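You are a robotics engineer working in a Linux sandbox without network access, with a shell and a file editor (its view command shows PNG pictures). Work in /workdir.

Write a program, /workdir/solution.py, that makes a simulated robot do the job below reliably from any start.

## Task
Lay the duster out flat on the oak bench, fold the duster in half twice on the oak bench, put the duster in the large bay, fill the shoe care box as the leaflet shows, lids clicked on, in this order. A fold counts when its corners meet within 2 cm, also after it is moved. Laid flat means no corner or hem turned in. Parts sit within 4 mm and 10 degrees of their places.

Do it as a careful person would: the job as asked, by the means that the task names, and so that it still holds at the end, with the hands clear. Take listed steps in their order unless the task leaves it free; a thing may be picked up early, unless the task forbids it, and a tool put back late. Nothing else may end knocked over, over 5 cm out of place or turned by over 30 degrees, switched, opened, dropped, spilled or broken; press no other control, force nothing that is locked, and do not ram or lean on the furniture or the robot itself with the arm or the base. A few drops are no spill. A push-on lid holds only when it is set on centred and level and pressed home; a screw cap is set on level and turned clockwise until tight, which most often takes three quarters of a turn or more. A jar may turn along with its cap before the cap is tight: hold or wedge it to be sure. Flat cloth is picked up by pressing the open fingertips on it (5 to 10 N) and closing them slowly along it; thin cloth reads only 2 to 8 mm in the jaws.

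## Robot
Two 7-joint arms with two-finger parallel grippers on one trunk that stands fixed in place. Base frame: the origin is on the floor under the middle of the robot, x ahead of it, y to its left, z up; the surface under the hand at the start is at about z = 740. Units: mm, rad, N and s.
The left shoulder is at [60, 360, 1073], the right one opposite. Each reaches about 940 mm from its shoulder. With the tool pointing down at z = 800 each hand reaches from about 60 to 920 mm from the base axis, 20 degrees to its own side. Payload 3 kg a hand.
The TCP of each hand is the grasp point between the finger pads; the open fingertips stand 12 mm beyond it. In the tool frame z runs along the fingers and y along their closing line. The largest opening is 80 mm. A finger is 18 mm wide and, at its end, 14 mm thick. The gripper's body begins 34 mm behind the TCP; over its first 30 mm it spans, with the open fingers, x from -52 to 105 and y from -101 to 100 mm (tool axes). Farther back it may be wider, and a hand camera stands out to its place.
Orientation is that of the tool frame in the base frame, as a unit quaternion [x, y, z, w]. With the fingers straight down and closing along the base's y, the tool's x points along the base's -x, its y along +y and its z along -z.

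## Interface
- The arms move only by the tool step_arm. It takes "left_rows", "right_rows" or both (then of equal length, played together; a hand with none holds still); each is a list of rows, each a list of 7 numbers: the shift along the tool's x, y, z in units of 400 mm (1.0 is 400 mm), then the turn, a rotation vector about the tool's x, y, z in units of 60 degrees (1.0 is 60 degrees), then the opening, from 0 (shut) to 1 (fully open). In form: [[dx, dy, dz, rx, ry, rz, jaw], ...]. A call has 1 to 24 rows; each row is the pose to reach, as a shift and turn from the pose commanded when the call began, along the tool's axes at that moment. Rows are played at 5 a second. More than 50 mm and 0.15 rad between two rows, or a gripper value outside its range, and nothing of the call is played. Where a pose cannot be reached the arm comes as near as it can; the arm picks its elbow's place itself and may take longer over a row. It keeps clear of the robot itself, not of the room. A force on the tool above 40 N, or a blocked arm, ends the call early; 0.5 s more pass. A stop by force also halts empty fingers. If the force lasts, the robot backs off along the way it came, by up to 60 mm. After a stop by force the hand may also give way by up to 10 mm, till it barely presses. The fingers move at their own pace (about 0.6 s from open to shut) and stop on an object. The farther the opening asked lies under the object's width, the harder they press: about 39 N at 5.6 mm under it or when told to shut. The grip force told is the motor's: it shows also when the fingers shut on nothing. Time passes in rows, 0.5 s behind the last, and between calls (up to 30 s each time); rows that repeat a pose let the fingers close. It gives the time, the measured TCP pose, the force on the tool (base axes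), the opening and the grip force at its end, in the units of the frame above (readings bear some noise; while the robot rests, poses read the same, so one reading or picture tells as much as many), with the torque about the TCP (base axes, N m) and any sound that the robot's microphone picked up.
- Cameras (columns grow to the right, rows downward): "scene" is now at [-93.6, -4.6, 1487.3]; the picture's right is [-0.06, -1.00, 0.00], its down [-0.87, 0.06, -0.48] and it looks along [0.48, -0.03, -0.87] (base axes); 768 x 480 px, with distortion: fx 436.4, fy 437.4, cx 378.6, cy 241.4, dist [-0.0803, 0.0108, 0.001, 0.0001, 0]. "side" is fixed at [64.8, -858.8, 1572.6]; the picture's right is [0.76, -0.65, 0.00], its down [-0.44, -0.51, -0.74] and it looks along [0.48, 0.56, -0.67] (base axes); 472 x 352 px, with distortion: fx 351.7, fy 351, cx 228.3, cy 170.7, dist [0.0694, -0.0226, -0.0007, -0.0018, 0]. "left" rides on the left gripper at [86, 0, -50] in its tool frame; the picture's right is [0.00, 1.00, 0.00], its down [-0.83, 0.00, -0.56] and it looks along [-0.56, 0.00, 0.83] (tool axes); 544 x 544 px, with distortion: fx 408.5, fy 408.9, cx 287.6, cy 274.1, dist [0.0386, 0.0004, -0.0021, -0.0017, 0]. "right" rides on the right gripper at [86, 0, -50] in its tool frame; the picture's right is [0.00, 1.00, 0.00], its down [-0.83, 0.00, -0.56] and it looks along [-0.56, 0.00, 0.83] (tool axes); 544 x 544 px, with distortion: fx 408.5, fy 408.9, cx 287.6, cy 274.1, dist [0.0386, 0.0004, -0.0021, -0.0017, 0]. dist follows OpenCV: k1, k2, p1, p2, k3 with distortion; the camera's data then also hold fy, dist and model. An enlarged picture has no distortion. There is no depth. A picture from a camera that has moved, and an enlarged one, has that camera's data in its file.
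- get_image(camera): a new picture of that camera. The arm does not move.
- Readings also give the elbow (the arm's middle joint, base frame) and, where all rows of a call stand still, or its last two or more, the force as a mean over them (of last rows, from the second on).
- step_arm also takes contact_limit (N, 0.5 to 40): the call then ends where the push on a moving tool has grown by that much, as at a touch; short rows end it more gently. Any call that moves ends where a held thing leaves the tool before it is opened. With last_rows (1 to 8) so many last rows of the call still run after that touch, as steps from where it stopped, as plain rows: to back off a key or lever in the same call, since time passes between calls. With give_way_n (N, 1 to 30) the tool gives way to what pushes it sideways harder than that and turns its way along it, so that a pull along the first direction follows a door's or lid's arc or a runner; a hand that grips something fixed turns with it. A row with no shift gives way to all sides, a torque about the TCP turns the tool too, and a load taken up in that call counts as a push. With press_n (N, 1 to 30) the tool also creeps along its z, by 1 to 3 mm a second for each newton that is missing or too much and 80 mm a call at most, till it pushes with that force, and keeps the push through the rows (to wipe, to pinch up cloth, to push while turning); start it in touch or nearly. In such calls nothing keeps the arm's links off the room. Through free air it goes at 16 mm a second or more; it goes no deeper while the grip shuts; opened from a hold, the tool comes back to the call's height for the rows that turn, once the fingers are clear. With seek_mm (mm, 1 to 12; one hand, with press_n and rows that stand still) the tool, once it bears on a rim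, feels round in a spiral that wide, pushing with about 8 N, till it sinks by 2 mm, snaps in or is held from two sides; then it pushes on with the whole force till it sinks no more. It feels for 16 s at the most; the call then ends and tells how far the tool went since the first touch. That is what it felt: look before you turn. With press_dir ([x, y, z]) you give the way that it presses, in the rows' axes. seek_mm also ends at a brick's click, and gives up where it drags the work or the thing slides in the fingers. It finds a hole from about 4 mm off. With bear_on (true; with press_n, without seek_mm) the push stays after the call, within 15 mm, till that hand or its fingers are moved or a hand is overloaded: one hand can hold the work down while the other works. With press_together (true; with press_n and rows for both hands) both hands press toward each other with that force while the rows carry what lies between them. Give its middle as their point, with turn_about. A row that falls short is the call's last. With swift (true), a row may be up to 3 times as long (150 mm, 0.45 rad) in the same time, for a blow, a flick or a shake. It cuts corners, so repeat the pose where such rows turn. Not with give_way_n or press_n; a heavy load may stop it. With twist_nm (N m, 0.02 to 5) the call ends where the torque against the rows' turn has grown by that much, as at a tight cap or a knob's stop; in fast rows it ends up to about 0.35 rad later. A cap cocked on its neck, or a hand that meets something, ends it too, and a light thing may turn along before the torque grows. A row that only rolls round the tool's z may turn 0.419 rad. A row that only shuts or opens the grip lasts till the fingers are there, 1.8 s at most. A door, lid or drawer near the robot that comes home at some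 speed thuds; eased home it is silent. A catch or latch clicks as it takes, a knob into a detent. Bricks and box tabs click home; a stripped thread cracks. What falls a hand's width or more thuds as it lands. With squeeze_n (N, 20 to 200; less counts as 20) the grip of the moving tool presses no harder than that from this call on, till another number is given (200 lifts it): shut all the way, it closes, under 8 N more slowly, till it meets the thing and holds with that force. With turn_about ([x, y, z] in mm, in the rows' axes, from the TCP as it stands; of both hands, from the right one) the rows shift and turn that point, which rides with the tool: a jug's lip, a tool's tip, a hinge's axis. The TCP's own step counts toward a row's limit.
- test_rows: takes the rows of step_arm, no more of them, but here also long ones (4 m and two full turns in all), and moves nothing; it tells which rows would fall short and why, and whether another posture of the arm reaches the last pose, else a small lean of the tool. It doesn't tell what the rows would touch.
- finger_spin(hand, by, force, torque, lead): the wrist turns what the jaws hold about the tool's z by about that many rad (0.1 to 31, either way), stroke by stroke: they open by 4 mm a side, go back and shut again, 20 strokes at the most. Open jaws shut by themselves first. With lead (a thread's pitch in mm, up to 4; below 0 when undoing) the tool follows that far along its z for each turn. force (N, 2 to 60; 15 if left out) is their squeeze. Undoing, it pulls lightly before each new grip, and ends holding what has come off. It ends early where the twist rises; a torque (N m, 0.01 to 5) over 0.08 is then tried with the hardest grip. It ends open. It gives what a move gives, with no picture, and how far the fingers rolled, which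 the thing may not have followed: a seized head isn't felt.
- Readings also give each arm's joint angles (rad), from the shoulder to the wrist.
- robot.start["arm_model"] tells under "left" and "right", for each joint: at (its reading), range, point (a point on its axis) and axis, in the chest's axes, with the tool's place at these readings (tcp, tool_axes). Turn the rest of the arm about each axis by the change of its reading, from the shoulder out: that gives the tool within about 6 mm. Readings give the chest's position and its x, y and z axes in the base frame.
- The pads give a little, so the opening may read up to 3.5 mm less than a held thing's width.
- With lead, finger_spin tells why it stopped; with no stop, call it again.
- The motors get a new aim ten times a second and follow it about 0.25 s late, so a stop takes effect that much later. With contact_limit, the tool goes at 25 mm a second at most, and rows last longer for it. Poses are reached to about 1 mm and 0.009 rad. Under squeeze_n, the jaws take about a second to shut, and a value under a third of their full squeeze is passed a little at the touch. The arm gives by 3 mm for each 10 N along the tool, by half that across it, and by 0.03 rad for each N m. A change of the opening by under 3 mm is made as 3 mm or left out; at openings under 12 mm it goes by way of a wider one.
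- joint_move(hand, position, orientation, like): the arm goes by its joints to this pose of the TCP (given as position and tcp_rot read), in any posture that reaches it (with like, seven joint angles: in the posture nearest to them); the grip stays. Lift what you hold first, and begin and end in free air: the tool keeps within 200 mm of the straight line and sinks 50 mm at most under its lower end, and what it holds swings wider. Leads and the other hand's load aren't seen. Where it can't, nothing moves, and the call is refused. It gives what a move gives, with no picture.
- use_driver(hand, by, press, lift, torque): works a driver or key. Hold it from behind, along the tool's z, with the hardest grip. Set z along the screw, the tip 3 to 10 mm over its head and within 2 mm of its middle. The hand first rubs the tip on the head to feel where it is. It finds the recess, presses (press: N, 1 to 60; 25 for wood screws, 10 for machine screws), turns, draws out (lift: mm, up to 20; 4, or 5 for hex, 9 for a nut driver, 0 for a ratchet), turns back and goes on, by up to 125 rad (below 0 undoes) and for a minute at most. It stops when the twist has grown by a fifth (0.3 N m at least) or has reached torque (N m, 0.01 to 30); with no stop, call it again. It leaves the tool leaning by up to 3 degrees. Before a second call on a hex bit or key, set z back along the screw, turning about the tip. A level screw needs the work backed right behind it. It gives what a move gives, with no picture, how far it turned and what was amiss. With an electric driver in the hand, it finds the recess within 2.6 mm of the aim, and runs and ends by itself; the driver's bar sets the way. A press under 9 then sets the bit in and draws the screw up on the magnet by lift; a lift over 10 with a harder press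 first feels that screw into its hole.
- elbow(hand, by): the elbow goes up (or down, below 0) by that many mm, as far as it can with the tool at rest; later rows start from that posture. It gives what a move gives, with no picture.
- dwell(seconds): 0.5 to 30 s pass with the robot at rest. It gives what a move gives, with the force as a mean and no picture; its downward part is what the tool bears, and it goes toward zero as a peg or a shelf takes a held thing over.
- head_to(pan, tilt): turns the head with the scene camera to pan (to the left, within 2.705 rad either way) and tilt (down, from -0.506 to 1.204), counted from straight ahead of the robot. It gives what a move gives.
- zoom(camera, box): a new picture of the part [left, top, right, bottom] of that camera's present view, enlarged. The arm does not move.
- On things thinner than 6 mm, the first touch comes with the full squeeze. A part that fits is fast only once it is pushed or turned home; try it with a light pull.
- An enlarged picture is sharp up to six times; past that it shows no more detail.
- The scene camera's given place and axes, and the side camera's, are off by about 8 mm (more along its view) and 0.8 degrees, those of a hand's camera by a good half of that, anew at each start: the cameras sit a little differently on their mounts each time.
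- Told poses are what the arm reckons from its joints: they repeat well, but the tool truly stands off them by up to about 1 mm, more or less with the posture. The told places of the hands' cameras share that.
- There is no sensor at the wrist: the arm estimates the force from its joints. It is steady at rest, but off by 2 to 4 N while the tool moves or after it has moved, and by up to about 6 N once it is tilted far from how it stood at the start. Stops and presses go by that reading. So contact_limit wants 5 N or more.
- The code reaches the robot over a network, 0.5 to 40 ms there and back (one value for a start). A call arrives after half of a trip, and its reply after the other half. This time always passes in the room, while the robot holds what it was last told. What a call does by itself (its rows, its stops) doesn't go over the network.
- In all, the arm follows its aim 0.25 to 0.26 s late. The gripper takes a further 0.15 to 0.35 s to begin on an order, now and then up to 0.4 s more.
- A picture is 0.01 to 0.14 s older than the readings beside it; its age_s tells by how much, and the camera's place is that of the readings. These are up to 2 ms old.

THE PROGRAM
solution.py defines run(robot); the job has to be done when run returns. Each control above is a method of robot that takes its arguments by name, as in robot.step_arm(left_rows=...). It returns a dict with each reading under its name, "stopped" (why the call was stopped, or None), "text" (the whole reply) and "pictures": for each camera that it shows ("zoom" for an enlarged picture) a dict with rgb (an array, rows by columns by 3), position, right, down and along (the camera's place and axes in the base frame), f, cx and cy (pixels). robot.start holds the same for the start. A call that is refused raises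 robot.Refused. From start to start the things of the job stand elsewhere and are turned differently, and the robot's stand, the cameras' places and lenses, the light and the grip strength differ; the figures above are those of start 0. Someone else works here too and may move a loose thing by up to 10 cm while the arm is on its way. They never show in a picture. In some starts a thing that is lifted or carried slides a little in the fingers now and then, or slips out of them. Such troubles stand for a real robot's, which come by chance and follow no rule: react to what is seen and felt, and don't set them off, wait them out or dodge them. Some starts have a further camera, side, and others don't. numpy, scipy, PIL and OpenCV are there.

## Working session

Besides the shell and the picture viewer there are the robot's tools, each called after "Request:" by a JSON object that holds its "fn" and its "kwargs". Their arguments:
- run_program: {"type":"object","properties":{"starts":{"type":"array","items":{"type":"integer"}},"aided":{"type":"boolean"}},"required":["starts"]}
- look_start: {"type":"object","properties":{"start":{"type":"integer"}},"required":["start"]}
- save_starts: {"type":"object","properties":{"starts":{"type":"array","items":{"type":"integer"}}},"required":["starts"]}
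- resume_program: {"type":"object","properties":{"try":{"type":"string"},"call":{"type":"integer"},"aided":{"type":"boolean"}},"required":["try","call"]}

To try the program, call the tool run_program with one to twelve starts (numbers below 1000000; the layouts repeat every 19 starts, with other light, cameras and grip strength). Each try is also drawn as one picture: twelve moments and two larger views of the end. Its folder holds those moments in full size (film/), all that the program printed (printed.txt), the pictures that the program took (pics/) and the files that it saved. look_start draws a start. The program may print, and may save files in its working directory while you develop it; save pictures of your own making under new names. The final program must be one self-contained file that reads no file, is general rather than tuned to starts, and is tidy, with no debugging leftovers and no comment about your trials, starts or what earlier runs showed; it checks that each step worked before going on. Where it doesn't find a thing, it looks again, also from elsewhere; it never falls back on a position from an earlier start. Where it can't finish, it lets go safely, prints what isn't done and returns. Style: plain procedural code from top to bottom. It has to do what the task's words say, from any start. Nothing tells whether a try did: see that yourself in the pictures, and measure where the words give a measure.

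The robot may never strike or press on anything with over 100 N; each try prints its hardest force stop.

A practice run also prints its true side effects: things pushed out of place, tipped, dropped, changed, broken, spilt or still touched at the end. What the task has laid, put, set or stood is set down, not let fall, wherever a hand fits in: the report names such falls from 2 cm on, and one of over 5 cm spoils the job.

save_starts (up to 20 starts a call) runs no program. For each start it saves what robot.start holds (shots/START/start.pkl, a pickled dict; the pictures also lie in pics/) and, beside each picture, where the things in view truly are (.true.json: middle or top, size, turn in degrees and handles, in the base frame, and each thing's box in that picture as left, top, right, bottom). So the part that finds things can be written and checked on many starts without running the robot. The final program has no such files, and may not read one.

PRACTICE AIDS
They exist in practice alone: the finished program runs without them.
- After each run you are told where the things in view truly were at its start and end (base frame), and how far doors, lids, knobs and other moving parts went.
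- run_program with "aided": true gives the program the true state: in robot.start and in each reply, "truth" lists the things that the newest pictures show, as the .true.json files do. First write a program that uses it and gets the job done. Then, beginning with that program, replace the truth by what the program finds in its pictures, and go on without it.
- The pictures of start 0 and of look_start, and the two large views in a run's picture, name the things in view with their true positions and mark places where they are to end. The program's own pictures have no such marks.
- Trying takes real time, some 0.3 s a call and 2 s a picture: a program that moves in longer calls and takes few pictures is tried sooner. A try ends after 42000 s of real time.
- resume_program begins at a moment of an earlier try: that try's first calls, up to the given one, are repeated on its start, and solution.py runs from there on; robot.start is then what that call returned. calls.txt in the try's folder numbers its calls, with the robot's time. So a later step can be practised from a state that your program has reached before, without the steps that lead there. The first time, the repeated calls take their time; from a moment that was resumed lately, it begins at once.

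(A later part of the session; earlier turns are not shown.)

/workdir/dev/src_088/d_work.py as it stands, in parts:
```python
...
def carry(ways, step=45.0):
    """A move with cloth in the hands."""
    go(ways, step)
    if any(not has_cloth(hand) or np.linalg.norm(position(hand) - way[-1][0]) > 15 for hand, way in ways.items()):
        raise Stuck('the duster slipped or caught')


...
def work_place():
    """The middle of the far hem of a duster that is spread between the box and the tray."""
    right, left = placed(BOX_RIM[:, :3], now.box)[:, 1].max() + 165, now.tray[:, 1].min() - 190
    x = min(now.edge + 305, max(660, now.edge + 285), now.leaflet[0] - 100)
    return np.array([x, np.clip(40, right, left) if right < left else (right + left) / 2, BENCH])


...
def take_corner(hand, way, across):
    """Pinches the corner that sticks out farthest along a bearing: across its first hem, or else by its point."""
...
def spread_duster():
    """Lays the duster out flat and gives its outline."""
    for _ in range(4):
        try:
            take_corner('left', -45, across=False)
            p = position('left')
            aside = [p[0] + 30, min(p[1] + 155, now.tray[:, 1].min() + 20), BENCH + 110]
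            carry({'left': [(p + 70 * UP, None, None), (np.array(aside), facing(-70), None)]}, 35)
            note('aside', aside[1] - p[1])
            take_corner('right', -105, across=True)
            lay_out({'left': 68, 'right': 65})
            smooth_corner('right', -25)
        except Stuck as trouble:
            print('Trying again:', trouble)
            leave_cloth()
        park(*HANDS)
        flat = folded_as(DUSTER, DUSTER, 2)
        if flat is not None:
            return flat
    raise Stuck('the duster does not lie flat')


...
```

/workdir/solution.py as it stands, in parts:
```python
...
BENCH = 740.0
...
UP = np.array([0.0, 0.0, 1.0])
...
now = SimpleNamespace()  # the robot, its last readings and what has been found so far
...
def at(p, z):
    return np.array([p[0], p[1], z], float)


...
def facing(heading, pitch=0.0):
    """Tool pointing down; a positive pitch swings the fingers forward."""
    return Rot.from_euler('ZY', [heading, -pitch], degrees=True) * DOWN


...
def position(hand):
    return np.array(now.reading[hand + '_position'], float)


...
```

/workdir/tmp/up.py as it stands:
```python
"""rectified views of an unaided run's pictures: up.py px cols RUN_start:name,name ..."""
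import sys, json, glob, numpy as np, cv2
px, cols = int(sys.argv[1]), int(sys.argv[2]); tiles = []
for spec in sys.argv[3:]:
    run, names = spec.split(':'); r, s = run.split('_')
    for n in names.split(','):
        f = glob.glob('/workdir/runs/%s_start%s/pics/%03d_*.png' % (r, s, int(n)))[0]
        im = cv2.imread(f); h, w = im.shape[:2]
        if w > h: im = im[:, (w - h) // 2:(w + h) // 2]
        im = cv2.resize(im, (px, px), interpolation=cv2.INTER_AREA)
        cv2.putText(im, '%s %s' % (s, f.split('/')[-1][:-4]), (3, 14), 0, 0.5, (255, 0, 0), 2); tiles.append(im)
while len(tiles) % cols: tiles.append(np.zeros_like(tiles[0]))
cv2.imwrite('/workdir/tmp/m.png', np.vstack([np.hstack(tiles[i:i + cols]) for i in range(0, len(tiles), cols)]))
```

View /workdir/tmp/m1.png

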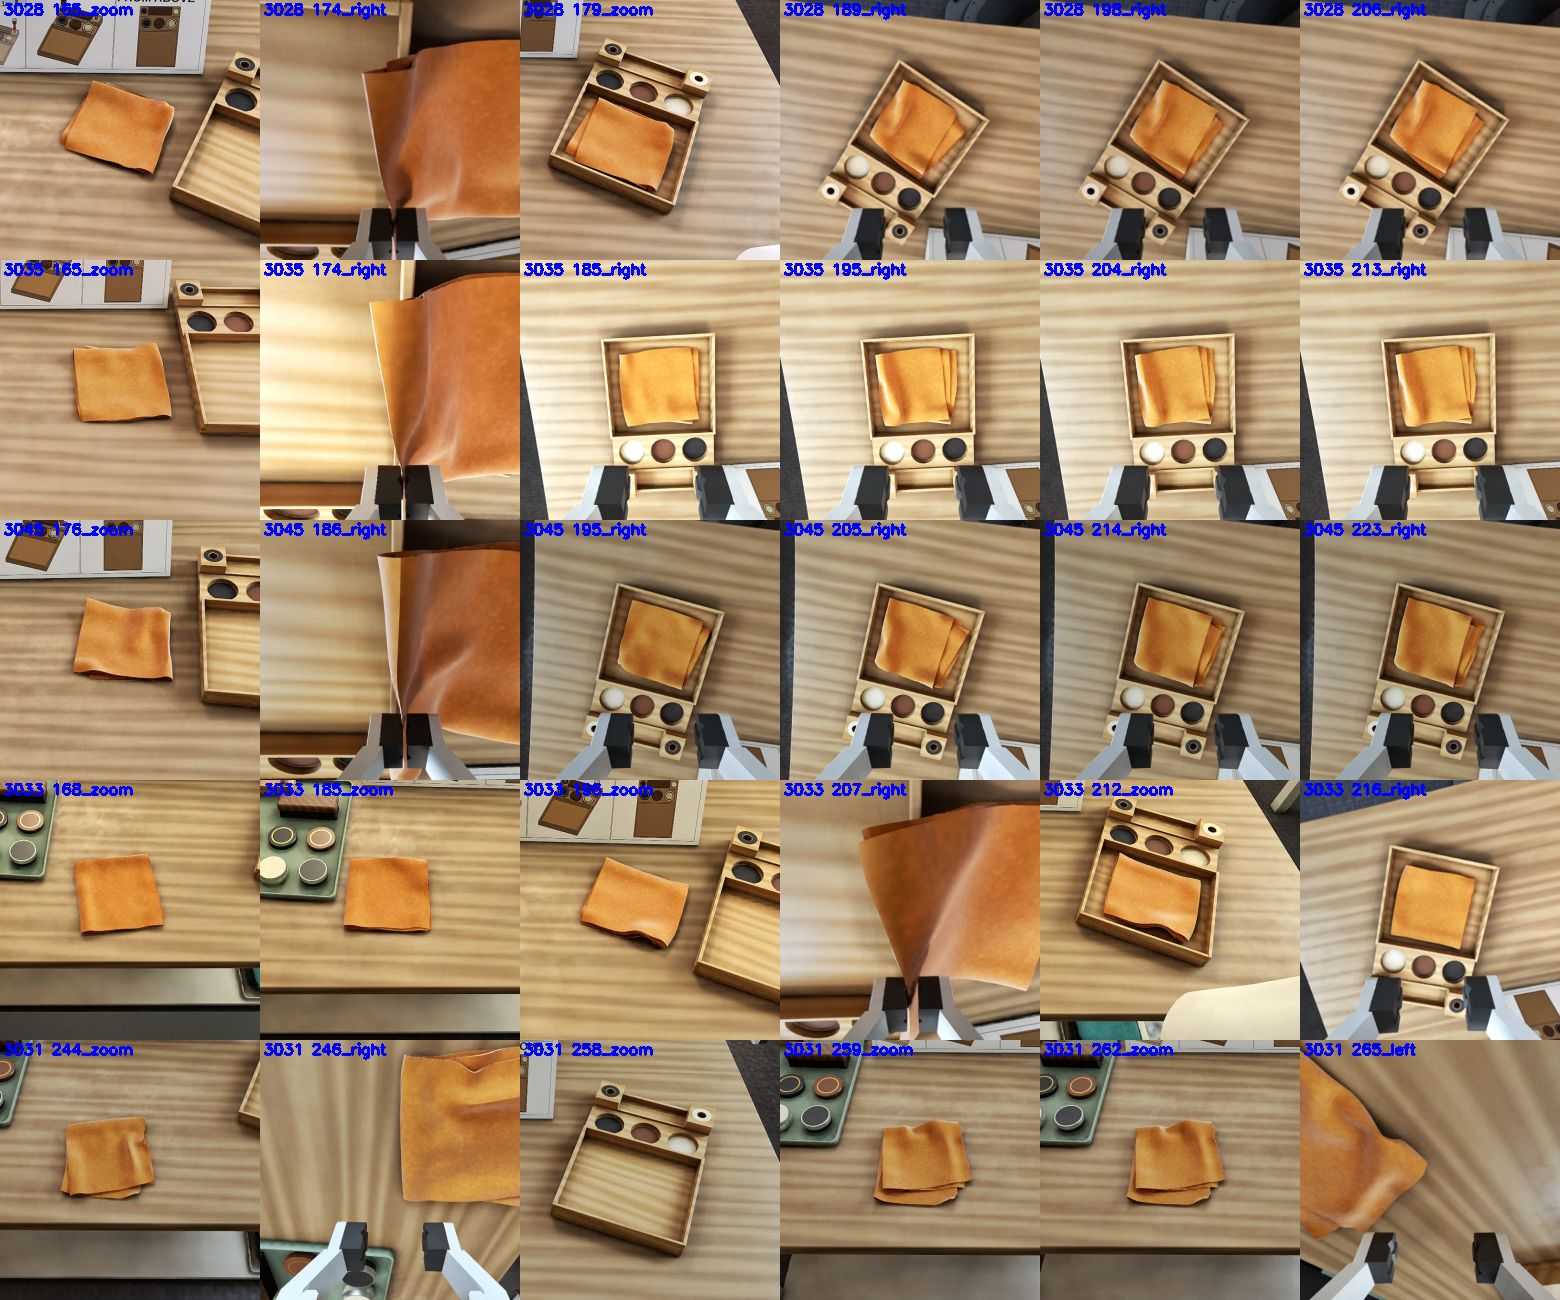

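```bash
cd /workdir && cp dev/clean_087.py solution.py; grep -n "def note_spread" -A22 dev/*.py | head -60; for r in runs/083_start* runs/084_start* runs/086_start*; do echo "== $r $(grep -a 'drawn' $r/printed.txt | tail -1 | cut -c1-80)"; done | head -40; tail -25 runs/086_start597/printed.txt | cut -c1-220
```

```text
dev/hook.py:81:def note_spread(hand, tag):
dev/hook.py-82-    note_keep(hand[0], picture(hand)); _dev.yaw = 180; note('@' + tag, _cloth())
dev/hook.py-83-def note_fold(tag, hand, p):
dev/hook.py-84-    note_keep(hand[0], picture(hand)); d = true_things('duster')
dev/hook.py-85-    if d:
dev/hook.py-86-        c = np.array(d[0]['own_corners']); i, j = (1, 0) if hand == 'left' else (2, 3)
dev/hook.py-87-        note('F', tag, hand, 'top', (c[i] - at(p, BENCH)).round().astype(int), 'bottom', (c[j] - at(p, BENCH)).round().astype(int))
dev/hook.py-88-def note_drop(hand, name, way):
dev/hook.py-89-    if (hand, *name) in _dev.drop:
dev/hook.py-90-        _dev.drop.remove((hand, *name)); p = at(position(hand), way[0][0][2]); share = 0.45 + 0.1 * (variant() % 5)
dev/hook.py-91-        a, b = p + (way[0][0] - p) * share, p + (way[0][0] - p) * (share + 0.2)
dev/hook.py-92-        go({hand: [(p, None, None), (a, None, None), (b, None, 40)]}, step=25); note('DROP', hand, name); way[:] = [(b, now.turn[hand], None)]
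dev/hook.py-93-def note_aim(name, offset):
dev/hook.py-94-    if not _dev.truth: return
dev/hook.py-95-    note_keep('a', picture('right')); t, b = true_things(name[0]), true_things('shoe care box')
dev/hook.py-96-    if not t or not b: return
dev/hook.py-97-    t = min(t, key=lambda x: np.linalg.norm(np.array(x['centre']) - position('right')))
dev/hook.py-98-    g = placed(from_box(home(name)[:3]), [*b[0]['centre'][:2], BENCH, wrap(b[0]['yaw'] + 90, now.box[3], 180)])[0]
dev/hook.py-99-    top = position('right') + rotation('right').apply(offset)
dev/hook.py-100-    note('AIM', name[0], placed([t['centre'][0] - g[0], t['centre'][1] - g[1], t['foot_top_z'][1] - top[2]], [0, 0, 0, -heading_of('right')])[0], 'tilt', t['tilt'], 'side', np.median(now.sideways or [0]))
dev/hook.py-101-_dev.drop = []
dev/hook.py-102-def variant(): return STARTS.index(startno()) if startno() in globals().get('STARTS', []) else 0
dev/hook.py-103-_run = globals().get('run')
== runs/083_start551 
== runs/083_start552 
== runs/083_start553 
== runs/083_start554 
== runs/083_start555 
== runs/083_start556 
== runs/083_start557 
== runs/083_start558 
== runs/083_start560 
== runs/083_start562 
== runs/083_start563 
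== runs/083_start566 
== runs/084_start570 
== runs/084_start571 
== runs/084_start572 
== runs/084_start573 
== runs/084_start574 
== runs/084_start575 
== runs/084_start576 
== runs/084_start577 
== runs/084_start579 
== runs/084_start581 
== runs/084_start582 
== runs/084_start585 
== runs/086_start1012 
== runs/086_start1015 
== runs/086_start1024 
== runs/086_start1025 
== runs/086_start574 
== runs/086_start575 
== runs/086_start597 
== runs/086_start599 
== runs/086_start602 
== runs/086_start603 
== runs/086_start605 
== runs/086_start607 
```

```bash
cd /workdir && cat src/d_outline.py; cat runs/087_start2022/printed.txt | tail -5 | cut -c1-400
```

```text
# ---------------------------------------------------------------- seeing the duster

DUSTER = 294.0  # the length of its hems
TWO_LAYERS = 2.6  # the most that two layers of it read in the jaws


def orange(pic, points):
    """Above zero where a point has the duster's colour: pinker than oak in its sheen, deeper in its folds."""
    bright, red, yellow = np.moveaxis(tones_at(pic, points), -1, 0)
    sheen = red - 0.2 * yellow + 0.25 * bright - 0.045
    deep = (red + 0.4 * yellow + 0.38 * np.maximum(bright, -1.0) - 0.25) / 3
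    overexposed = np.where(bright + red + pic['oak'][:2].sum() > 5.53, (yellow - 0.1) / 2, -1)
    return np.where(in_view(pic, points), np.clip(np.max([sheen, deep, overexposed], axis=0), -0.06, 0.3), -0.06)


def behind_box(pic, points):
    rim_high = points + (pic['at'] - points) * (BENCH + 36 - points[..., 2:]) / (pic['at'][2] - points[..., 2:])
    return np.any([(np.abs(from_box(p))[..., :2] < [163, 108]).all(-1) for p in (points, rim_high)], axis=0)


def cloth_mask(pic, points, strict, glare):
    """Where the duster shows. Strictly, a sharp edge has to part it from wood that is tinted by its light.

    Up to 'glare' mm from what is surely cloth, an overexposed patch may be cloth too.
    """
    score = orange(pic, points)
    mask = ndimage.gaussian_filter(np.minimum(score, 0.06), 0.8) > 0
    if not strict or mask.sum() < 2500:
        return mask
    score, colours = ndimage.gaussian_filter(score, 1.0), cv2.GaussianBlur(tones_at(pic, points), (0, 0), 0.7)
    sure = ndimage.binary_erosion(score > 0.35 * np.percentile(score[mask], 70), iterations=2)
    wood = score < -0.01
    if glare:
        white = ndimage.binary_dilation(colours[..., :2].sum(-1) + pic['oak'][:2].sum() > 5.5, iterations=3)
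        wood &= ~white | (ndimage.distance_transform_edt(~sure) >= glare)
    seeds = np.where(sure, 2, ndimage.binary_erosion(wood, border_value=1)).astype(np.int32)
    return cv2.watershed(np.clip(colours * [50, 260, 120] + [128, 60, 80], 0, 255).astype(np.uint8), seeds) == 2


def outline(pic, centre, reach, z=2.0, strict=False, glare=0, beside_box=True):
    """The duster's outline as it shows on a level plane: a point for each mm, anticlockwise; else None."""
    points = plane(centre[0] - reach, centre[0] + reach, centre[1] - reach, centre[1] + reach, BENCH + z, 1)
    disc = cv2.getStructuringElement(cv2.MORPH_ELLIPSE, (7, 7))
    mask = cloth_mask(pic, points, strict, glare)
    mask[[0, -1]] = mask[:, [0, -1]] = False
    if beside_box:
        mask &= ~behind_box(pic, points)
    mask = ndimage.binary_fill_holes(cv2.morphologyEx(mask.astype(np.uint8), cv2.MORPH_CLOSE, disc)).astype(np.uint8)
    core = largest_patch(cv2.morphologyEx(mask, cv2.MORPH_OPEN, disc, iterations=3)).astype(np.uint8)
    if core.sum() < 2500:
        return None
    mask &= cv2.dilate(core, disc, iterations=5)
    rim = max(cv2.findContours(mask, cv2.RETR_EXTERNAL, cv2.CHAIN_APPROX_NONE)[0], key=len)[:, 0]
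    rim = ndimage.gaussian_filter1d(points[rim[:, 1], rim[:, 0]], 1.0, axis=0, mode='wrap')
    along = np.r_[0, np.cumsum(np.linalg.norm(np.diff(rim, axis=0), axis=1))]
    return np.stack([np.interp(np.arange(along[-1]), along, v) for v in rim.T], 1)


def line_through(points):
    """A point and the direction of the straight line that most of the points follow, in their order."""
    dx, dy, x, y = cv2.fitLine(points[:, :2].astype(np.float32), cv2.DIST_L1, 0, 0.01, 0.001)[:, 0]
    way = np.array([dx, dy, 0.0])
    return np.array([x, y, points[0, 2]], float), way * np.sign(way @ (points[-1] - points[0]))


def crossing(a, b):
    (p, u), (q, v) = a, b
    return p + u * np.cross(q - p, v)[2] / np.cross(u, v)[2]


def hem(rim, p, way, begin, end, within=20):
    """The line that an outline follows near a stretch of the line from p along a bearing; else None."""
    along, across = (rim - p) @ unit(way), (rim - p) @ unit(way + 90)
    aligned_with = np.abs((np.roll(rim, -3, 0) - np.roll(rim, 3, 0)) @ unit(way)) > 4.5
    near = np.flatnonzero((along > begin) & (along < end) & (np.abs(across) < within) & aligned_with)
    return line_through(rim[near[np.argsort(along[near])]]) if len(near) > 0.45 * (end - begin) else None


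def corner_seen(hand, p, ways, begin=10, end=70):
    """Where two hems cross in a hand's picture that should leave p along these bearings; else None."""
    pic = picture(hand)
    note_keep(hand[0], pic)
    rim = outline(pic, p, 130, strict=True)
    if rim is None:
        return None
    rim = rim[in_view(pic, rim, 6)]
    close = rim[np.linalg.norm((rim - p)[:, :2], axis=1) < 60]
    if not len(close):
        return None
    p = close[(close @ (unit(ways[0]) + unit(ways[1]))).argmin()]
    lines = [hem(rim, p, way, begin, end, 24) for way in ways]
    if any(line is None for line in lines):
        return None
    p = crossing(*((line[0], unit(way)) for line, way in zip(lines, ways)))
    note_corner(hand, p)
    return p if in_view(pic, p, 14) else None


def tips(rim):
    """An outline's points that may be corners, with the bearings of their hems and how far from square they are."""
    ahead, behind = np.roll(rim, -14, 0) - rim, rim - np.roll(rim, 14, 0)
    bend = np.degrees(np.arctan2(np.cross(behind, ahead)[:, 2], (behind * ahead).sum(1)))
    found = []
    for i in np.flatnonzero((bend > 50) & (bend == ndimage.maximum_filter1d(bend, 25, mode='wrap'))):
        sides = [np.take(rim, i + way * np.arange(4, 26), 0, mode='wrap') for way in (1, -1)]
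        lines = [line_through(side) for side in sides]
        angle = wrap(bearing(lines[1][1]) - bearing(lines[0][1]), 180)
        if 35 < angle < 135 and apart(crossing(*lines), rim[i]) < 7:
            crooked = sum(np.abs(np.cross(side - p, way)[:, 2]).mean() for side, (p, way) in zip(sides, lines))
            found.append(SimpleNamespace(
                at=crossing(*lines), hems=[bearing(way) for _, way in lines], inward=bearing(lines[0][1]) + angle / 2,
                flaw=abs(angle - 90) / 15 + 2 * crooked + apart(crossing(*lines), rim[i]) / 2))
    return found


def sheet(rim, yaw=0.0):
    """An outline as four straight sides, anticlockwise from the near right corner for one who faces along yaw.

    Gives the corners, the sides' lengths and how far the outline strays from them; None if it has no such sides.
    """
    middle, size, turn = cv2.minAreaRect(rim[:, :2].astype(np.float32))
    yaw = wrap(turn, yaw, 90)
    size = np.array(size[::-1] if round((yaw - turn) / 90) % 2 else size)
    rough = placed(np.c_[size / 2 * [[-1, -1], [1, -1], [1, 1], [-1, 1]], np.zeros(4)], [*middle, rim[0, 2], yaw])
    lines = [hem(rim, rough[i], yaw + 90 * i, 0.12 * size[i % 2], 0.88 * size[i % 2]) for i in range(4)]
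    if any(line is None for line in lines):
        return None
    corners = np.array([crossing(lines[i - 1], lines[i]) for i in range(4)])
    inside = np.min([np.cross(way, rim - p)[:, 2] for p, way in lines], axis=0)
    return SimpleNamespace(
        corners=corners, middle=corners.mean(0), stray=float(np.abs(inside).max()),
        sides=np.array([apart(corners[i], corners[i - 3]) for i in range(4)]),
        yaw=yaw + np.mean([wrap(bearing(way) - yaw - 90 * i) for i, (_, way) in enumerate(lines)]))


def look_at_duster(z=2.0):
    """A picture and the duster's outline in it, looked for where it was last and then all round."""
    for pic, reach in zip(views(now.duster, 240), (240, 330, 330)):
        rim = outline(pic, now.duster, reach, z)
        note_keep('s', pic)
        if rim is not None and np.abs(rim - now.duster)[:, :2].max() < reach - 4:
            now.duster = (rim.min(0) + rim.max(0)) / 2
            return pic, rim
    raise Stuck('the duster is not in sight')


def folded_as(length, width, z, yaw=0.0):
    """The duster's four sides if it lies on the bench as a rectangle of about this size and height; else None."""
    look_at_bench()
    pic, rim = look_at_duster(z)
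    for rim in (rim, outline(pic, now.duster, 240, z, strict=True)):
        shape = None if rim is None else sheet(rim, yaw)
        note_sheet(shape)
        if shape and np.abs(shape.sides - [length, width] * 2).max() < 3 + 4 * z and shape.stray < 9 + 2 * z:
            return shape
    return None


def duster_in_bay():
    """Whether the duster shows as a small square within the bay's walls."""
    bay = placed(BAY, now.box)[0]
    for pic in views(bay, 240):
        rim = outline(pic, bay, 220, 16, strict=True, beside_box=False)
        note_keep('s', pic)
        if rim is not None:
            rim = from_box(rim) - BAY
            note('bay', _cloth(), rim.min(0)[:2], rim.max(0)[:2])
            if (np.abs(rim[:, :2]) < [102, 108]).all() and np.ptp(rim[:, :2], axis=0).min() > 115:
                return True
    return False


def loose_corner(pic, box):
    """The outermost of the duster's four corners in the bay, in the box's own frame; else None."""
    points = plane(-152, 24, -97, 98, 11, 1)
    tint = tones_at(pic, placed(points.reshape(-1, 3), box).reshape(points.shape))[..., 1:].sum(-1)
    tint = ndimage.gaussian_filter(tint, 1)
    cloth, floor = np.median(tint[60:-60, 60:-60]), np.median(np.r_[tint[:6].ravel(), tint[:, -6:].ravel()])
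    points = points[largest_patch(ndimage.binary_opening(tint > (cloth + floor) / 2, np.ones((7, 7))))]
    return points[(points @ [-0.35, 1, 0]).argmax()] if 17000 < len(points) < 28000 else None
All done.
```

```bash
cd /workdir && cmp solution.py dev/clean_087.py && echo "solution = 087"; ls runs/086_start597; for s in 083_start552 084_start574 086_start597 086_start605; do echo "== $s"; wc -c runs/$s/printed.txt; ls runs/$s | tr '\n' ' '; echo; done
```

```text
solution = 087
calls.txt
film
film.png
log.txt
my_029s.pkl
my_032l.pkl
my_038s.pkl
my_041r.pkl
my_058s.pkl
my_060l.pkl
my_061r.pkl
my_068l.pkl
my_069r.pkl
my_072l.pkl
my_073r.pkl
my_088s.pkl
my_098s.pkl
my_106r.pkl
my_113r.pkl
my_115r.pkl
my_126s.pkl
my_128r.pkl
my_135r.pkl
my_142r.pkl
my_145r.pkl
my_151s.pkl
my_161s.pkl
my_163r.pkl
my_169r.pkl
my_176s.pkl
pics
printed.txt
solution.py
state_028.pkl
== 083_start552
0 runs/083_start552/printed.txt
calls.txt film film.png log.txt my_028s.pkl my_031l.pkl my_037s.pkl my_040r.pkl my_057s.pkl my_059l.pkl my_060r.pkl my_066l.pkl my_067r.pkl my_070l.pkl my_071r.pkl my_086s.pkl my_095s.pkl my_104s.pkl my_113r.pkl my_120r.pkl my_122r.pkl my_135s.pkl my_145s.pkl my_147r.pkl my_154r.pkl my_160r.pkl my_166r.pkl my_171r.pkl my_178s.pkl my_203a.pkl my_235a.pkl my_255p.pkl my_280a.pkl my_313a.pkl my_345a.pkl my_379a.pkl my_412a.pkl my_444a.pkl my_475a.pkl my_484e.pkl my_485s.pkl pics printed.txt solution.py state_027.pkl state_057.pkl state_135.pkl state_178.pkl state_210.pkl state_241.pkl state_287.pkl state_320.pkl state_353.pkl state_386.pkl state_419.pkl state_450.pkl state_481.pkl 
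== 084_start574
0 runs/084_start574/printed.txt
calls.txt film film.png log.txt my_028s.pkl my_031l.pkl my_037s.pkl my_040r.pkl my_057s.pkl my_059l.pkl my_060r.pkl my_066l.pkl my_067r.pkl my_070l.pkl my_071r.pkl my_086s.pkl my_095s.pkl my_104r.pkl my_110r.pkl my_112r.pkl my_124s.pkl my_126r.pkl my_132r.pkl my_134r.pkl my_139s.pkl my_149s.pkl my_151r.pkl my_157r.pkl my_165s.pkl my_167s.pkl my_170s.pkl pics printed.txt solution.py state_027.pkl 
== 086_start597
0 runs/086_start597/printed.txt
calls.txt film film.png log.txt my_029s.pkl my_032l.pkl my_038s.pkl my_041r.pkl my_058s.pkl my_060l.pkl my_061r.pkl my_068l.pkl my_069r.pkl my_072l.pkl my_073r.pkl my_088s.pkl my_098s.pkl my_106r.pkl my_113r.pkl my_115r.pkl my_126s.pkl my_128r.pkl my_135r.pkl my_142r.pkl my_145r.pkl my_151s.pkl my_161s.pkl my_163r.pkl my_169r.pkl my_176s.pkl pics printed.txt solution.py state_028.pkl 
== 086_start605
0 runs/086_start605/printed.txt
calls.txt film film.png log.txt my_029s.pkl my_032l.pkl my_038s.pkl my_041r.pkl my_058s.pkl my_060l.pkl my_061r.pkl my_069s.pkl my_071l.pkl my_072r.pkl my_078l.pkl my_079r.pkl my_082l.pkl my_083r.pkl my_098s.pkl my_108s.pkl my_116r.pkl my_123r.pkl my_125r.pkl my_136s.pkl my_138r.pkl my_145r.pkl my_155s.pkl my_165s.pkl my_167r.pkl my_174r.pkl my_181r.pkl my_187r.pkl my_194s.pkl my_196s.pkl my_199s.pkl pics printed.txt solution.py state_028.pkl 
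```

```bash
cd /workdir && grep -n "def _cloth" -A14 dev/hook.py; for r in runs/083_start* runs/084_start* runs/086_start*; do echo "== ${r#runs/}"; grep -a "try \|drawn\|bay " $r/log.txt | tail -3 | cut -c1-150; done 2>/dev/null | head -150
```

```text
61:def _cloth():
62-    d = true_things('duster')
63-    if not d: return ''
64-    c = np.array(d[0]['own_corners']); pairs = [(i, j) for i in range(4) for j in range(i)]
65-    far = max(np.linalg.norm(c[i] - c[j]) for i, j in pairs); flat = max(apart(c[i], c[j]) for i, j in pairs); l = _layers(d)
66-    m = [1, -_dev.side, 1]
67-    if far < 80: return 'SPREAD %.0f/%.0f' % (far, flat) + _fmt((placed(l[:3] - l[3], [0, 0, 0, -_dev.yaw]) * m).round().astype(int)) + ' z%d' % l[3][2]
68-    if d[0]['lies_open'] < 0.6 and apart(c[0], c[1]) < 70: return 'FOLD1 L' + _fmt(placed(c[1] - c[0], [0, 0, 0, -_dev.yaw])[0].round().astype(int)) + ' R' + _fmt(placed(c[2] - c[3], [0, 0, 0, -_dev.yaw])[0].round().astype(int)) + _fmt(c[[0, 3], 2].astype(int))
69-    return 'OPEN %s ' % d[0]['lies_open'] + _fmt(c.astype(int))
70-_dev.yaw = 0; _dev.side = 1
71-def note_sheet(s):
72-    if s is not None: _dev.yaw = s.yaw
73-    note(_cloth(), s and (s.sides.round().astype(int), round(s.stray), round(s.yaw)))
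74-def note_cloth(tag):
75-    note_keep('d', close_up(now.duster, 240)); note(tag, _cloth())
== 083_start551
152|238 bay SPREAD 5/2[[0,2,-3],[0,0,2],[1,2,1]] z752 [-75.7,-84.8] [103.6,93.6]
154|239 bay SPREAD 5/2[[0,2,-3],[0,0,2],[1,2,1]] z752 [-74.8,-84.7] [103.0,89.6]
157|242 bay SPREAD 5/2[[0,2,-3],[0,0,2],[1,2,1]] z752 [-72.3,-86.1] [79.9,78.4]
== 083_start552
174|267 drawn 2.0 [0.67,-66.0,20.8]
178|271 bay SPREAD 42/41[[1,3,-4],[-35,-14,-4],[1,5,3]] z753 [-80.7,-81.7] [80.9,90.4]
485|704 bay SPREAD 42/41[[1,3,-4],[-34,-16,-4],[1,5,2]] z753 [-83.0,-80.5] [80.3,90.6]
== 083_start553
147|243 drawn 3.4 [-0.04,-65.1,20.8]
151|247 bay SPREAD 7/4[[-1,3,-2],[2,1,4],[1,0,1]] z751 [-76.4,-84.6] [92.2,71.0]
459|663 bay SPREAD 7/4[[-2,3,-2],[1,1,4],[0,0,1]] z751 [-77.1,-85.4] [94.0,71.7]
== 083_start554
463|667 bay SPREAD 5/2[[-1,1,-1],[-1,-1,4],[1,0,2]] z750 [-75.8,-103.1] [107.0,75.5]
465|669 bay SPREAD 5/2[[-1,1,-1],[-1,-1,4],[1,0,2]] z750 [-77.1,-102.2] [107.5,96.6]
468|672 bay SPREAD 5/2[[-1,1,-1],[-1,-1,4],[1,0,2]] z750 [-71.7,-81.9] [77.5,79.1]
== 083_start555
147|242 drawn 2.9 [0.56,-65.4,22.8]
151|247 bay SPREAD 16/15[[0,2,-3],[-7,-9,-3],[2,3,1]] z752 [-79.6,-78.9] [73.3,92.5]
457|665 bay SPREAD 15/14[[0,3,-3],[-7,-8,-3],[2,3,1]] z752 [-78.9,-78.9] [73.6,92.7]
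== 083_start556
151|227 bay SPREAD 32/26[[-13,22,-11],[2,3,9],[2,4,6]] z758 [-65.7,-95.4] [16.3,55.1]
153|230 bay SPREAD 32/26[[-13,22,-11],[2,3,9],[2,4,6]] z758 [-63.4,-95.1] [16.2,55.3]
156|233 bay SPREAD 32/26[[-13,22,-11],[2,3,9],[2,4,6]] z758 [-128.7,-96.9] [14.8,74.9]
== 083_start557
457|650 bay SPREAD 9/6[[-2,-3,-2],[0,2,4],[0,2,2]] z751 [-72.5,-82.6] [105.2,72.1]
459|651 bay SPREAD 9/6[[-2,-3,-2],[0,2,4],[0,2,2]] z751 [-72.5,-89.8] [104.7,95.3]
462|654 bay SPREAD 9/6[[-2,-3,-2],[0,2,4],[0,2,2]] z751 [-67.6,-84.3] [85.5,69.3]
== 083_start558
501|722 bay SPREAD 11/9[[0,1,-6],[1,8,2],[0,8,1]] z755 [-77.8,-100.4] [104.2,99.8]
503|723 bay SPREAD 11/9[[0,1,-6],[1,8,2],[0,8,1]] z755 [-78.3,-99.7] [103.6,99.7]
506|726 bay SPREAD 11/9[[0,1,-6],[1,8,2],[0,8,1]] z755 [-73.4,-76.4] [81.4,73.7]
== 083_start560
457|649 bay SPREAD 5/4[[0,1,-2],[0,2,3],[2,3,1]] z751 [-71.4,-97.7] [106.6,102.1]
459|650 bay SPREAD 5/4[[0,1,-2],[0,2,3],[2,3,1]] z751 [-71.3,-97.0] [105.9,101.7]
463|655 bay SPREAD 5/4[[0,1,-2],[0,2,3],[2,3,1]] z751 [-69.0,-77.3] [83.8,77.3]
== 083_start562
150|237 drawn 5.1 [0.15,-65.7,21.1]
154|241 bay SPREAD 5/3[[-2,1,-2],[-1,0,3],[1,2,2]] z751 [-74.1,-80.4] [80.2,71.7]
450|666 bay SPREAD 5/3[[-3,1,-2],[0,1,3],[0,2,2]] z751 [-74.3,-80.1] [79.6,72.0]
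== 083_start563
460|678 bay SPREAD 27/27[[-12,13,-1],[-20,-13,-1],[-1,2,2]] z750 [-80.1,-103.0] [106.4,97.0]
462|679 bay SPREAD 27/27[[-12,13,-1],[-20,-13,-1],[-1,2,2]] z750 [-80.5,-103.2] [106.1,97.2]
466|684 bay SPREAD 27/27[[-12,13,-1],[-20,-13,-1],[-1,2,2]] z750 [-84.4,-77.7] [74.7,87.9]
== 083_start566
151|243 bay SPREAD 6/4[[-4,-1,-3],[-4,-1,3],[0,0,1]] z752 [-79.5,-99.8] [107.2,100.8]
154|246 bay SPREAD 6/4[[-4,-1,-3],[-4,-1,3],[0,0,1]] z752 [-69.5,-81.8] [83.2,72.4]
456|674 bay SPREAD 6/4[[-3,-2,-2],[-4,-1,4],[1,0,2]] z751 [-78.0,-79.2] [83.3,73.1]
== 084_start570
162|234 drawn 3.5 [-0.62,-66.2,21.2]
166|237 bay SPREAD 11/10[[-3,-4,-2],[1,2,3],[1,5,3]] z751 [-76.6,-82.5] [80.0,93.6]
== 084_start571
175|262 drawn 5.3 [0.45,-65.9,21.5]
179|266 bay SPREAD 8/5[[-1,3,-1],[1,-1,6],[3,0,2]] z750 [-73.6,-84.5] [78.8,75.0]
== 084_start572
168|264 bay SPREAD 6/6[[1,5,-1],[1,4,4],[4,5,2]] z750 [-72.9,-103.8] [108.7,97.6]
170|265 bay SPREAD 6/6[[1,5,-1],[1,4,4],[4,5,2]] z750 [-73.5,-104.0] [107.8,97.9]
173|269 bay SPREAD 6/6[[1,5,-1],[1,4,4],[4,5,2]] z750 [-66.6,-81.3] [82.1,83.8]
== 084_start573
166|256 bay SPREAD 6/5[[-1,5,-1],[-3,1,3],[1,3,3]] z750 [-73.9,-103.5] [107.1,97.4]
168|257 bay SPREAD 6/5[[-1,5,-1],[-3,1,3],[1,3,3]] z750 [-72.7,-103.4] [106.3,97.2]
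171|260 bay SPREAD 6/5[[-1,5,-1],[-3,1,3],[1,3,3]] z750 [-66.9,-80.9] [83.8,70.9]
== 084_start574
165|243 bay SPREAD 21/21[[-7,5,-3],[-16,-13,-2],[-1,-6,-2]] z752 [-79.3,-102.0] [106.7,96.7]
167|244 bay SPREAD 21/21[[-7,5,-3],[-16,-13,-2],[-1,-6,-2]] z752 [-79.1,-103.0] [106.1,96.2]
170|247 bay SPREAD 21/21[[-7,5,-3],[-16,-13,-2],[-1,-6,-2]] z752 [-76.0,-78.0] [78.8,81.9]
== 084_start575
168|253 bay SPREAD 19/18[[-14,-2,-1],[-16,-6,8],[0,2,2]] z750 [-73.1,-103.2] [106.0,95.8]
170|254 bay SPREAD 19/18[[-14,-2,-1],[-16,-6,8],[0,2,2]] z750 [-72.5,-103.3] [105.2,96.0]
173|257 bay SPREAD 19/18[[-14,-2,-1],[-16,-6,8],[0,2,2]] z750 [-70.3,-78.6] [81.6,85.4]
== 084_start576
168|268 bay SPREAD 7/7[[2,3,-1],[0,1,2],[4,6,2]] z750 [-73.6,-99.7] [105.8,83.9]
170|269 bay SPREAD 7/7[[2,3,-1],[0,1,2],[4,6,2]] z750 [-74.9,-99.3] [105.9,86.8]
173|272 bay SPREAD 7/7[[2,3,-1],[0,1,2],[4,6,2]] z750 [-81.7,-77.0] [79.6,85.8]
== 084_start577
170|270 bay SPREAD 8/8[[1,5,-2],[2,6,3],[4,7,2]] z751 [-73.0,-100.7] [104.0,99.4]
172|271 bay SPREAD 8/8[[1,5,-2],[2,6,3],[4,7,2]] z751 [-71.6,-99.6] [103.4,99.0]
175|274 bay SPREAD 8/8[[1,5,-2],[2,6,3],[4,7,2]] z751 [-68.0,-84.5] [89.2,69.5]
== 084_start579
163|256 drawn 3.5 [0.49,-65.8,20.8]
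167|259 bay SPREAD 8/5[[-3,2,-2],[2,3,4],[1,4,2]] z751 [-78.9,-80.8] [81.8,70.2]
== 084_start581
168|256 bay SPREAD 9/9[[-3,1,-2],[3,2,1],[4,7,1]] z751 [-76.3,-93.0] [105.4,98.6]
170|257 bay SPREAD 9/9[[-3,1,-2],[3,2,1],[4,7,1]] z751 [-78.8,-99.9] [104.9,98.2]
173|260 bay SPREAD 9/9[[-3,1,-2],[3,2,1],[4,7,1]] z751 [-82.4,-79.2] [77.0,72.3]
== 084_start582
184|274 drawn 3.1 [0.21,-66.0,21.3]
188|278 bay SPREAD 5/5[[1,5,-1],[0,1,2],[3,4,2]] z750 [-78.0,-79.3] [92.6,73.7]
== 084_start585
165|269 bay SPREAD 5/5[[1,3,-2],[0,1,2],[3,4,2]] z751 [-71.5,-99.8] [107.7,101.3]
167|270 bay SPREAD 5/5[[1,3,-2],[0,1,2],[3,4,2]] z751 [-71.9,-99.8] [122.7,101.6]
170|273 bay SPREAD 5/5[[1,3,-2],[0,1,2],[3,4,2]] z751 [-68.8,-79.6] [85.1,72.7]
== 086_start1012
164|253 bay SPREAD 8/8[[2,5,-2],[2,4,3],[4,7,2]] z751 [-74.2,-103.4] [122.4,96.8]
166|254 bay SPREAD 8/8[[2,5,-2],[2,4,3],[4,7,2]] z751 [-73.9,-103.6] [107.0,96.7]
169|257 bay SPREAD 8/8[[2,5,-2],[2,4,3],[4,7,2]] z751 [-70.2,-80.5] [80.7,92.5]
== 086_start1015
169|263 try 20 SPREAD 39/39[[-15,33,-2],[-33,-1,1],[-29,0,0]] z743
178|274 drawn 2.0 [0.28,-66.3,20.7]
182|278 bay SPREAD 49/49[[-14,27,-4],[-46,-9,-2],[-30,0,-2]] z753 [-83.4,-78.7] [79.0,95.0]
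== 086_start1024
151|244 try 29 SPREAD 7/6[[-1,2,-1],[-1,2,2],[3,6,3]] z742
161|261 drawn 4.1 [0.18,-65.3,20.5]
165|265 bay SPREAD 33/33[[0,2,-3],[-25,-14,-3],[2,5,2]] z752 [-80.1,-88.2] [94.2,68.6]
== 086_start1025
161|253 drawn 4.6 [-0.19,-65.3,22.0]
165|257 bay SPREAD 25/24[[2,3,-5],[-21,-1,0],[-20,0,-2]] z754 [-74.9,-103.7] [105.4,98.5]
167|258 bay SPREAD 25/24[[2,3,-5],[-21,-1,0],[-20,0,-2]] z754 [-74.6,-86.5] [93.2,83.1]
== 086_start574
165|260 bay SPREAD 7/4[[-1,4,-1],[1,0,5],[2,2,1]] z750 [-72.1,-104.0] [105.4,96.0]
167|261 bay SPREAD 7/4[[-1,4,-1],[1,0,5],[2,2,1]] z750 [-71.6,-104.2] [104.9,95.4]
170|264 bay SPREAD 7/4[[-1,4,-1],[1,0,5],[2,2,1]] z750 [-66.8,-79.8] [81.9,71.2]
== 086_start575
179|275 bay SPREAD 54/54[[-2,2,-4],[-41,-26,-4],[1,8,2]] z753 [-81.1,-103.5] [105.9,95.9]
181|276 bay SPREAD 54/54[[-2,2,-4],[-41,-26,-4],[1,8,2]] z753 [-81.3,-103.5] [105.2,96.0]
184|279 bay SPREAD 54/54[[-2,2,-4],[-41,-26,-4],[1,8,2]] z753 [-80.9,-76.3] [89.9,91.5]
== 086_start597
163|267 try 29 SPREAD 30/30[[2,30,0],[-11,3,2],[7,20,3]] z741
172|280 drawn 3.5 [0.47,-65.1,22.8]
176|285 bay SPREAD 52/52[[2,31,-1],[-39,0,0],[-12,23,4]] z750 [-81.3,-86.3] [71.4,74.8]
== 086_start599
179|272 bay SPREAD 51/51[[-1,2,-3],[-39,-16,-2],[2,13,2]] z752 [-81.1,-100.9] [106.3,100.1]
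181|274 bay SPREAD 51/51[[-1,2,-3],[-39,-16,-2],[2,13,2]] z752 [-80.7,-100.1] [106.2,99.7]
184|277 bay SPREAD 51/51[[-1,2,-3],[-39,-16,-2],[2,13,2]] z752 [-77.6,-75.9] [84.0,93.9]
== 086_start602
152|249 try 20 SPREAD 42/42[[-2,25,0],[-10,-16,2],[0,-1,1]] z741
161|261 drawn 3.4 [-0.84,-65.3,20.9]
165|264 bay SPREAD 37/36[[3,22,0],[-7,-13,4],[1,-2,1]] z749 [-82.9,-83.1] [77.3,92.0]
== 086_start603
181|271 bay SPREAD 49/49[[-7,26,-1],[-38,-11,-1],[1,14,5]] z750 [-77.8,-78.4] [104.9,95.4]
183|272 bay SPREAD 49/49[[-7,26,-1],[-38,-11,-1],[1,14,5]] z750 [-77.5,-79.1] [104.9,95.8]
186|275 bay SPREAD 49/49[[-7,26,-1],[-38,-11,-1],[1,14,5]] z750 [-75.1,-75.3] [81.5,92.3]
== 086_start605
194|298 bay SPREAD 19/19[[-13,-1,-3],[-17,-5,1],[0,3,1]] z752 [-76.3,-101.7] [105.3,95.8]
196|300 bay SPREAD 19/19[[-13,-1,-3],[-17,-5,1],[0,3,1]] z752 [-76.0,-78.5] [105.4,93.3]
199|303 bay SPREAD 19/19[[-13,-1,-3],[-17,-5,1],[0,3,1]] z752 [-73.8,-78.2] [82.1,86.7]
== 086_start607
180|278 bay SPREAD 22/21[[-9,15,0],[-16,-5,5],[1,3,2]] z749 [-80.5,-78.0] [105.5,97.3]
182|279 bay SPREAD 22/21[[-9,15,0],[-16,-5,5],[1,3,2]] z749 [-80.5,-78.4] [105.3,97.2]
185|282 bay SPREAD 22/21[[-9,15,0],[-16,-5,5],[1,3,2]] z749 [-77.4,-78.2] [75.8,81.8]
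```

```bash
cd /workdir && for f in b_see d_outline d_work f_run; do cp dev/src_087/$f.py src/$f.py; done && python3 - <<'E'
p='/workdir/src/d_work.py'; s=open(p).read()
old="""    for _ in range(4):
        try:
            take_corner('left', -45, across=False)
            p = position('left')
            aside = [p[0] + 30, min(p[1] + 155, now.tray[:, 1].min() + 20), BENCH + 110]
            carry({'left': [(p + 70 * UP, None, None), (np.array(aside), facing(-70), None)]}, 35)
"""
new="""    for _ in range(6):
        try:
            take_corner('left', -45, across=False)
            p = position('left')
            way = [(p + 70 * UP, None, None)]
            if p[1] > 30:  # from here the duster would be drawn up to the tray, where the right hand has no room
                p = np.array([work_place()[0] - 100, -60, p[2]])
                way += [(at(position('left'), BENCH + 200), None, None), (at(p, BENCH + 200), facing(-70), None)]
            aside = [p[0] + 30, min(p[1] + 155, now.tray[:, 1].min() + 20), BENCH + 110]
            carry({'left': way + [(np.array(aside), facing(-70), None)]}, 35)
"""
assert old in s; open(p,'w').write(s.replace(old,new))
E
python3 dev/strip.py; diff dev/clean_087.py solution.py; python3 tmp/up.py 300 5 088_3031:68,104,140,176,216 088_3037:84,122,160,200,227 && cp tmp/m.png tmp/m2.png; sed -n 1,25p dev/stub.py
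```

```text
undefined set()
unused top ['run'] set()
lines 1757 longest 130 over 130: 0
382a383
> STEM = 13  # what a dauber's stem reads in the jaws
1093c1094
<     for _ in range(4):
---
>     for _ in range(6):
1096a1098,1101
>             way = [(p + 70 * UP, None, None)]
>             if p[1] > 30:  # from here the duster would be drawn up to the tray, where the right hand has no room
>                 p = np.array([work_place()[0] - 100, -60, p[2]])
>                 way += [(at(position('left'), BENCH + 200), None, None), (at(p, BENCH + 200), facing(-70), None)]
1098c1103
<             carry({'left': [(p + 70 * UP, None, None), (np.array(aside), facing(-70), None)]}, 35)
---
>             carry({'left': way + [(np.array(aside), facing(-70), None)]}, 35)
1452c1457,1458
<     return now.jaw[hand] == 0 and abs(opening(hand) - PARTS[kind].width) < 3.5
---
>     widths = [PARTS[kind].width] + [STEM] * (kind == 'fallen dauber')
>     return now.jaw[hand] == 0 and any(abs(opening(hand) - width) < 3.5 for width in widths)
1541a1548,1555
> def take_stem(hand, name):
>     """Grasps a dauber that has fallen into the box by its stem, just above the wall on which that rests."""
>     pose, jaw = now.parts[name], PARTS[name[0]].jaw
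>     p = at(pose[:3] - 55 * unit(pose[3]), BENCH + 44.5)
>     hover(hand, p, leaned(hand, p, facing(wrap(pose[3], heading_of(hand), 180))), jaw)
>     return grasp(hand, name[0], pose, p, jaw)
> 
> 
1546a1561,1562
>     if offset is None and floor_at(now.parts[name]) > TRAY_FLOOR:
>         offset = take_stem(hand, name)
"""kinematic mock with the perception stubbed out: catches python errors and row-limit violations"""
exec(open('/workdir/dev/replay.py').read().split("os.makedirs('/tmp/mockrun'")[0])
from types import SimpleNamespace
os.makedirs('/tmp/mockrun', exist_ok=True); os.chdir('/tmp/mockrun')
for start in sys.argv[2:]:
    os.environ['MOCK'] = start; m = Replay(sys.argv[1]); g = {}; exec(open('/workdir/solution.py').read(), g)
    rng = np.random.default_rng(int(start)); P = float(os.environ.get('P', 0)); bad = lambda: rng.random() < P
    def folded_as(length, width, z, yaw=0.0):
        c = g['placed'](np.array([[-1, -1, 0], [1, -1, 0], [1, 1, 0], [-1, 1, 0]]) * [length / 2, width / 2, 0], [*g['now'].duster[:2], 742, yaw])
        s = SimpleNamespace(corners=c, middle=c.mean(0), stray=3, sides=np.array([length, width] * 2), yaw=yaw); g['note_sheet'](s); return s
    g['folded_as'] = folded_as; g['corner_seen'] = lambda hand, p, *a: None if bad() else np.array(p); g['hem'] = lambda rim, p, way, *a: None if bad() else (p, g['unit'](way))
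    def after(name, result):
        real = g[name]
        def f(*a, **k):
            try: r = real(*a, **k)
            except g['Stuck']: r = None
            return result(r, *a)
        g[name] = f
    after('outline', lambda r, *a: np.zeros((5, 3)) if r is None and len(a) > 3 and a[3] == 8 else r)
    after('part_seen', lambda r, pic, kind, pose, *a: None if bad() else np.array(pose, float))
    after('place_seen', lambda r, pic, pose: None if bad() else np.array(pose, float))
    after('duster_in_bay', lambda r: True)
    g['find_box'] = g['look_at_bench'] = lambda: None; g['find_part'] = lambda name, taken: 'dauber' in name[0] and abs(g['now'].parts[name][1]) < 200 and g['now'].parts.update({('fallen dauber', name[1]): np.r_[g['now'].parts.pop(name)[:2], 766, 200]})
    if os.environ.get('LEANSTUB'):
        real_find = g['find_part']; state = []
```

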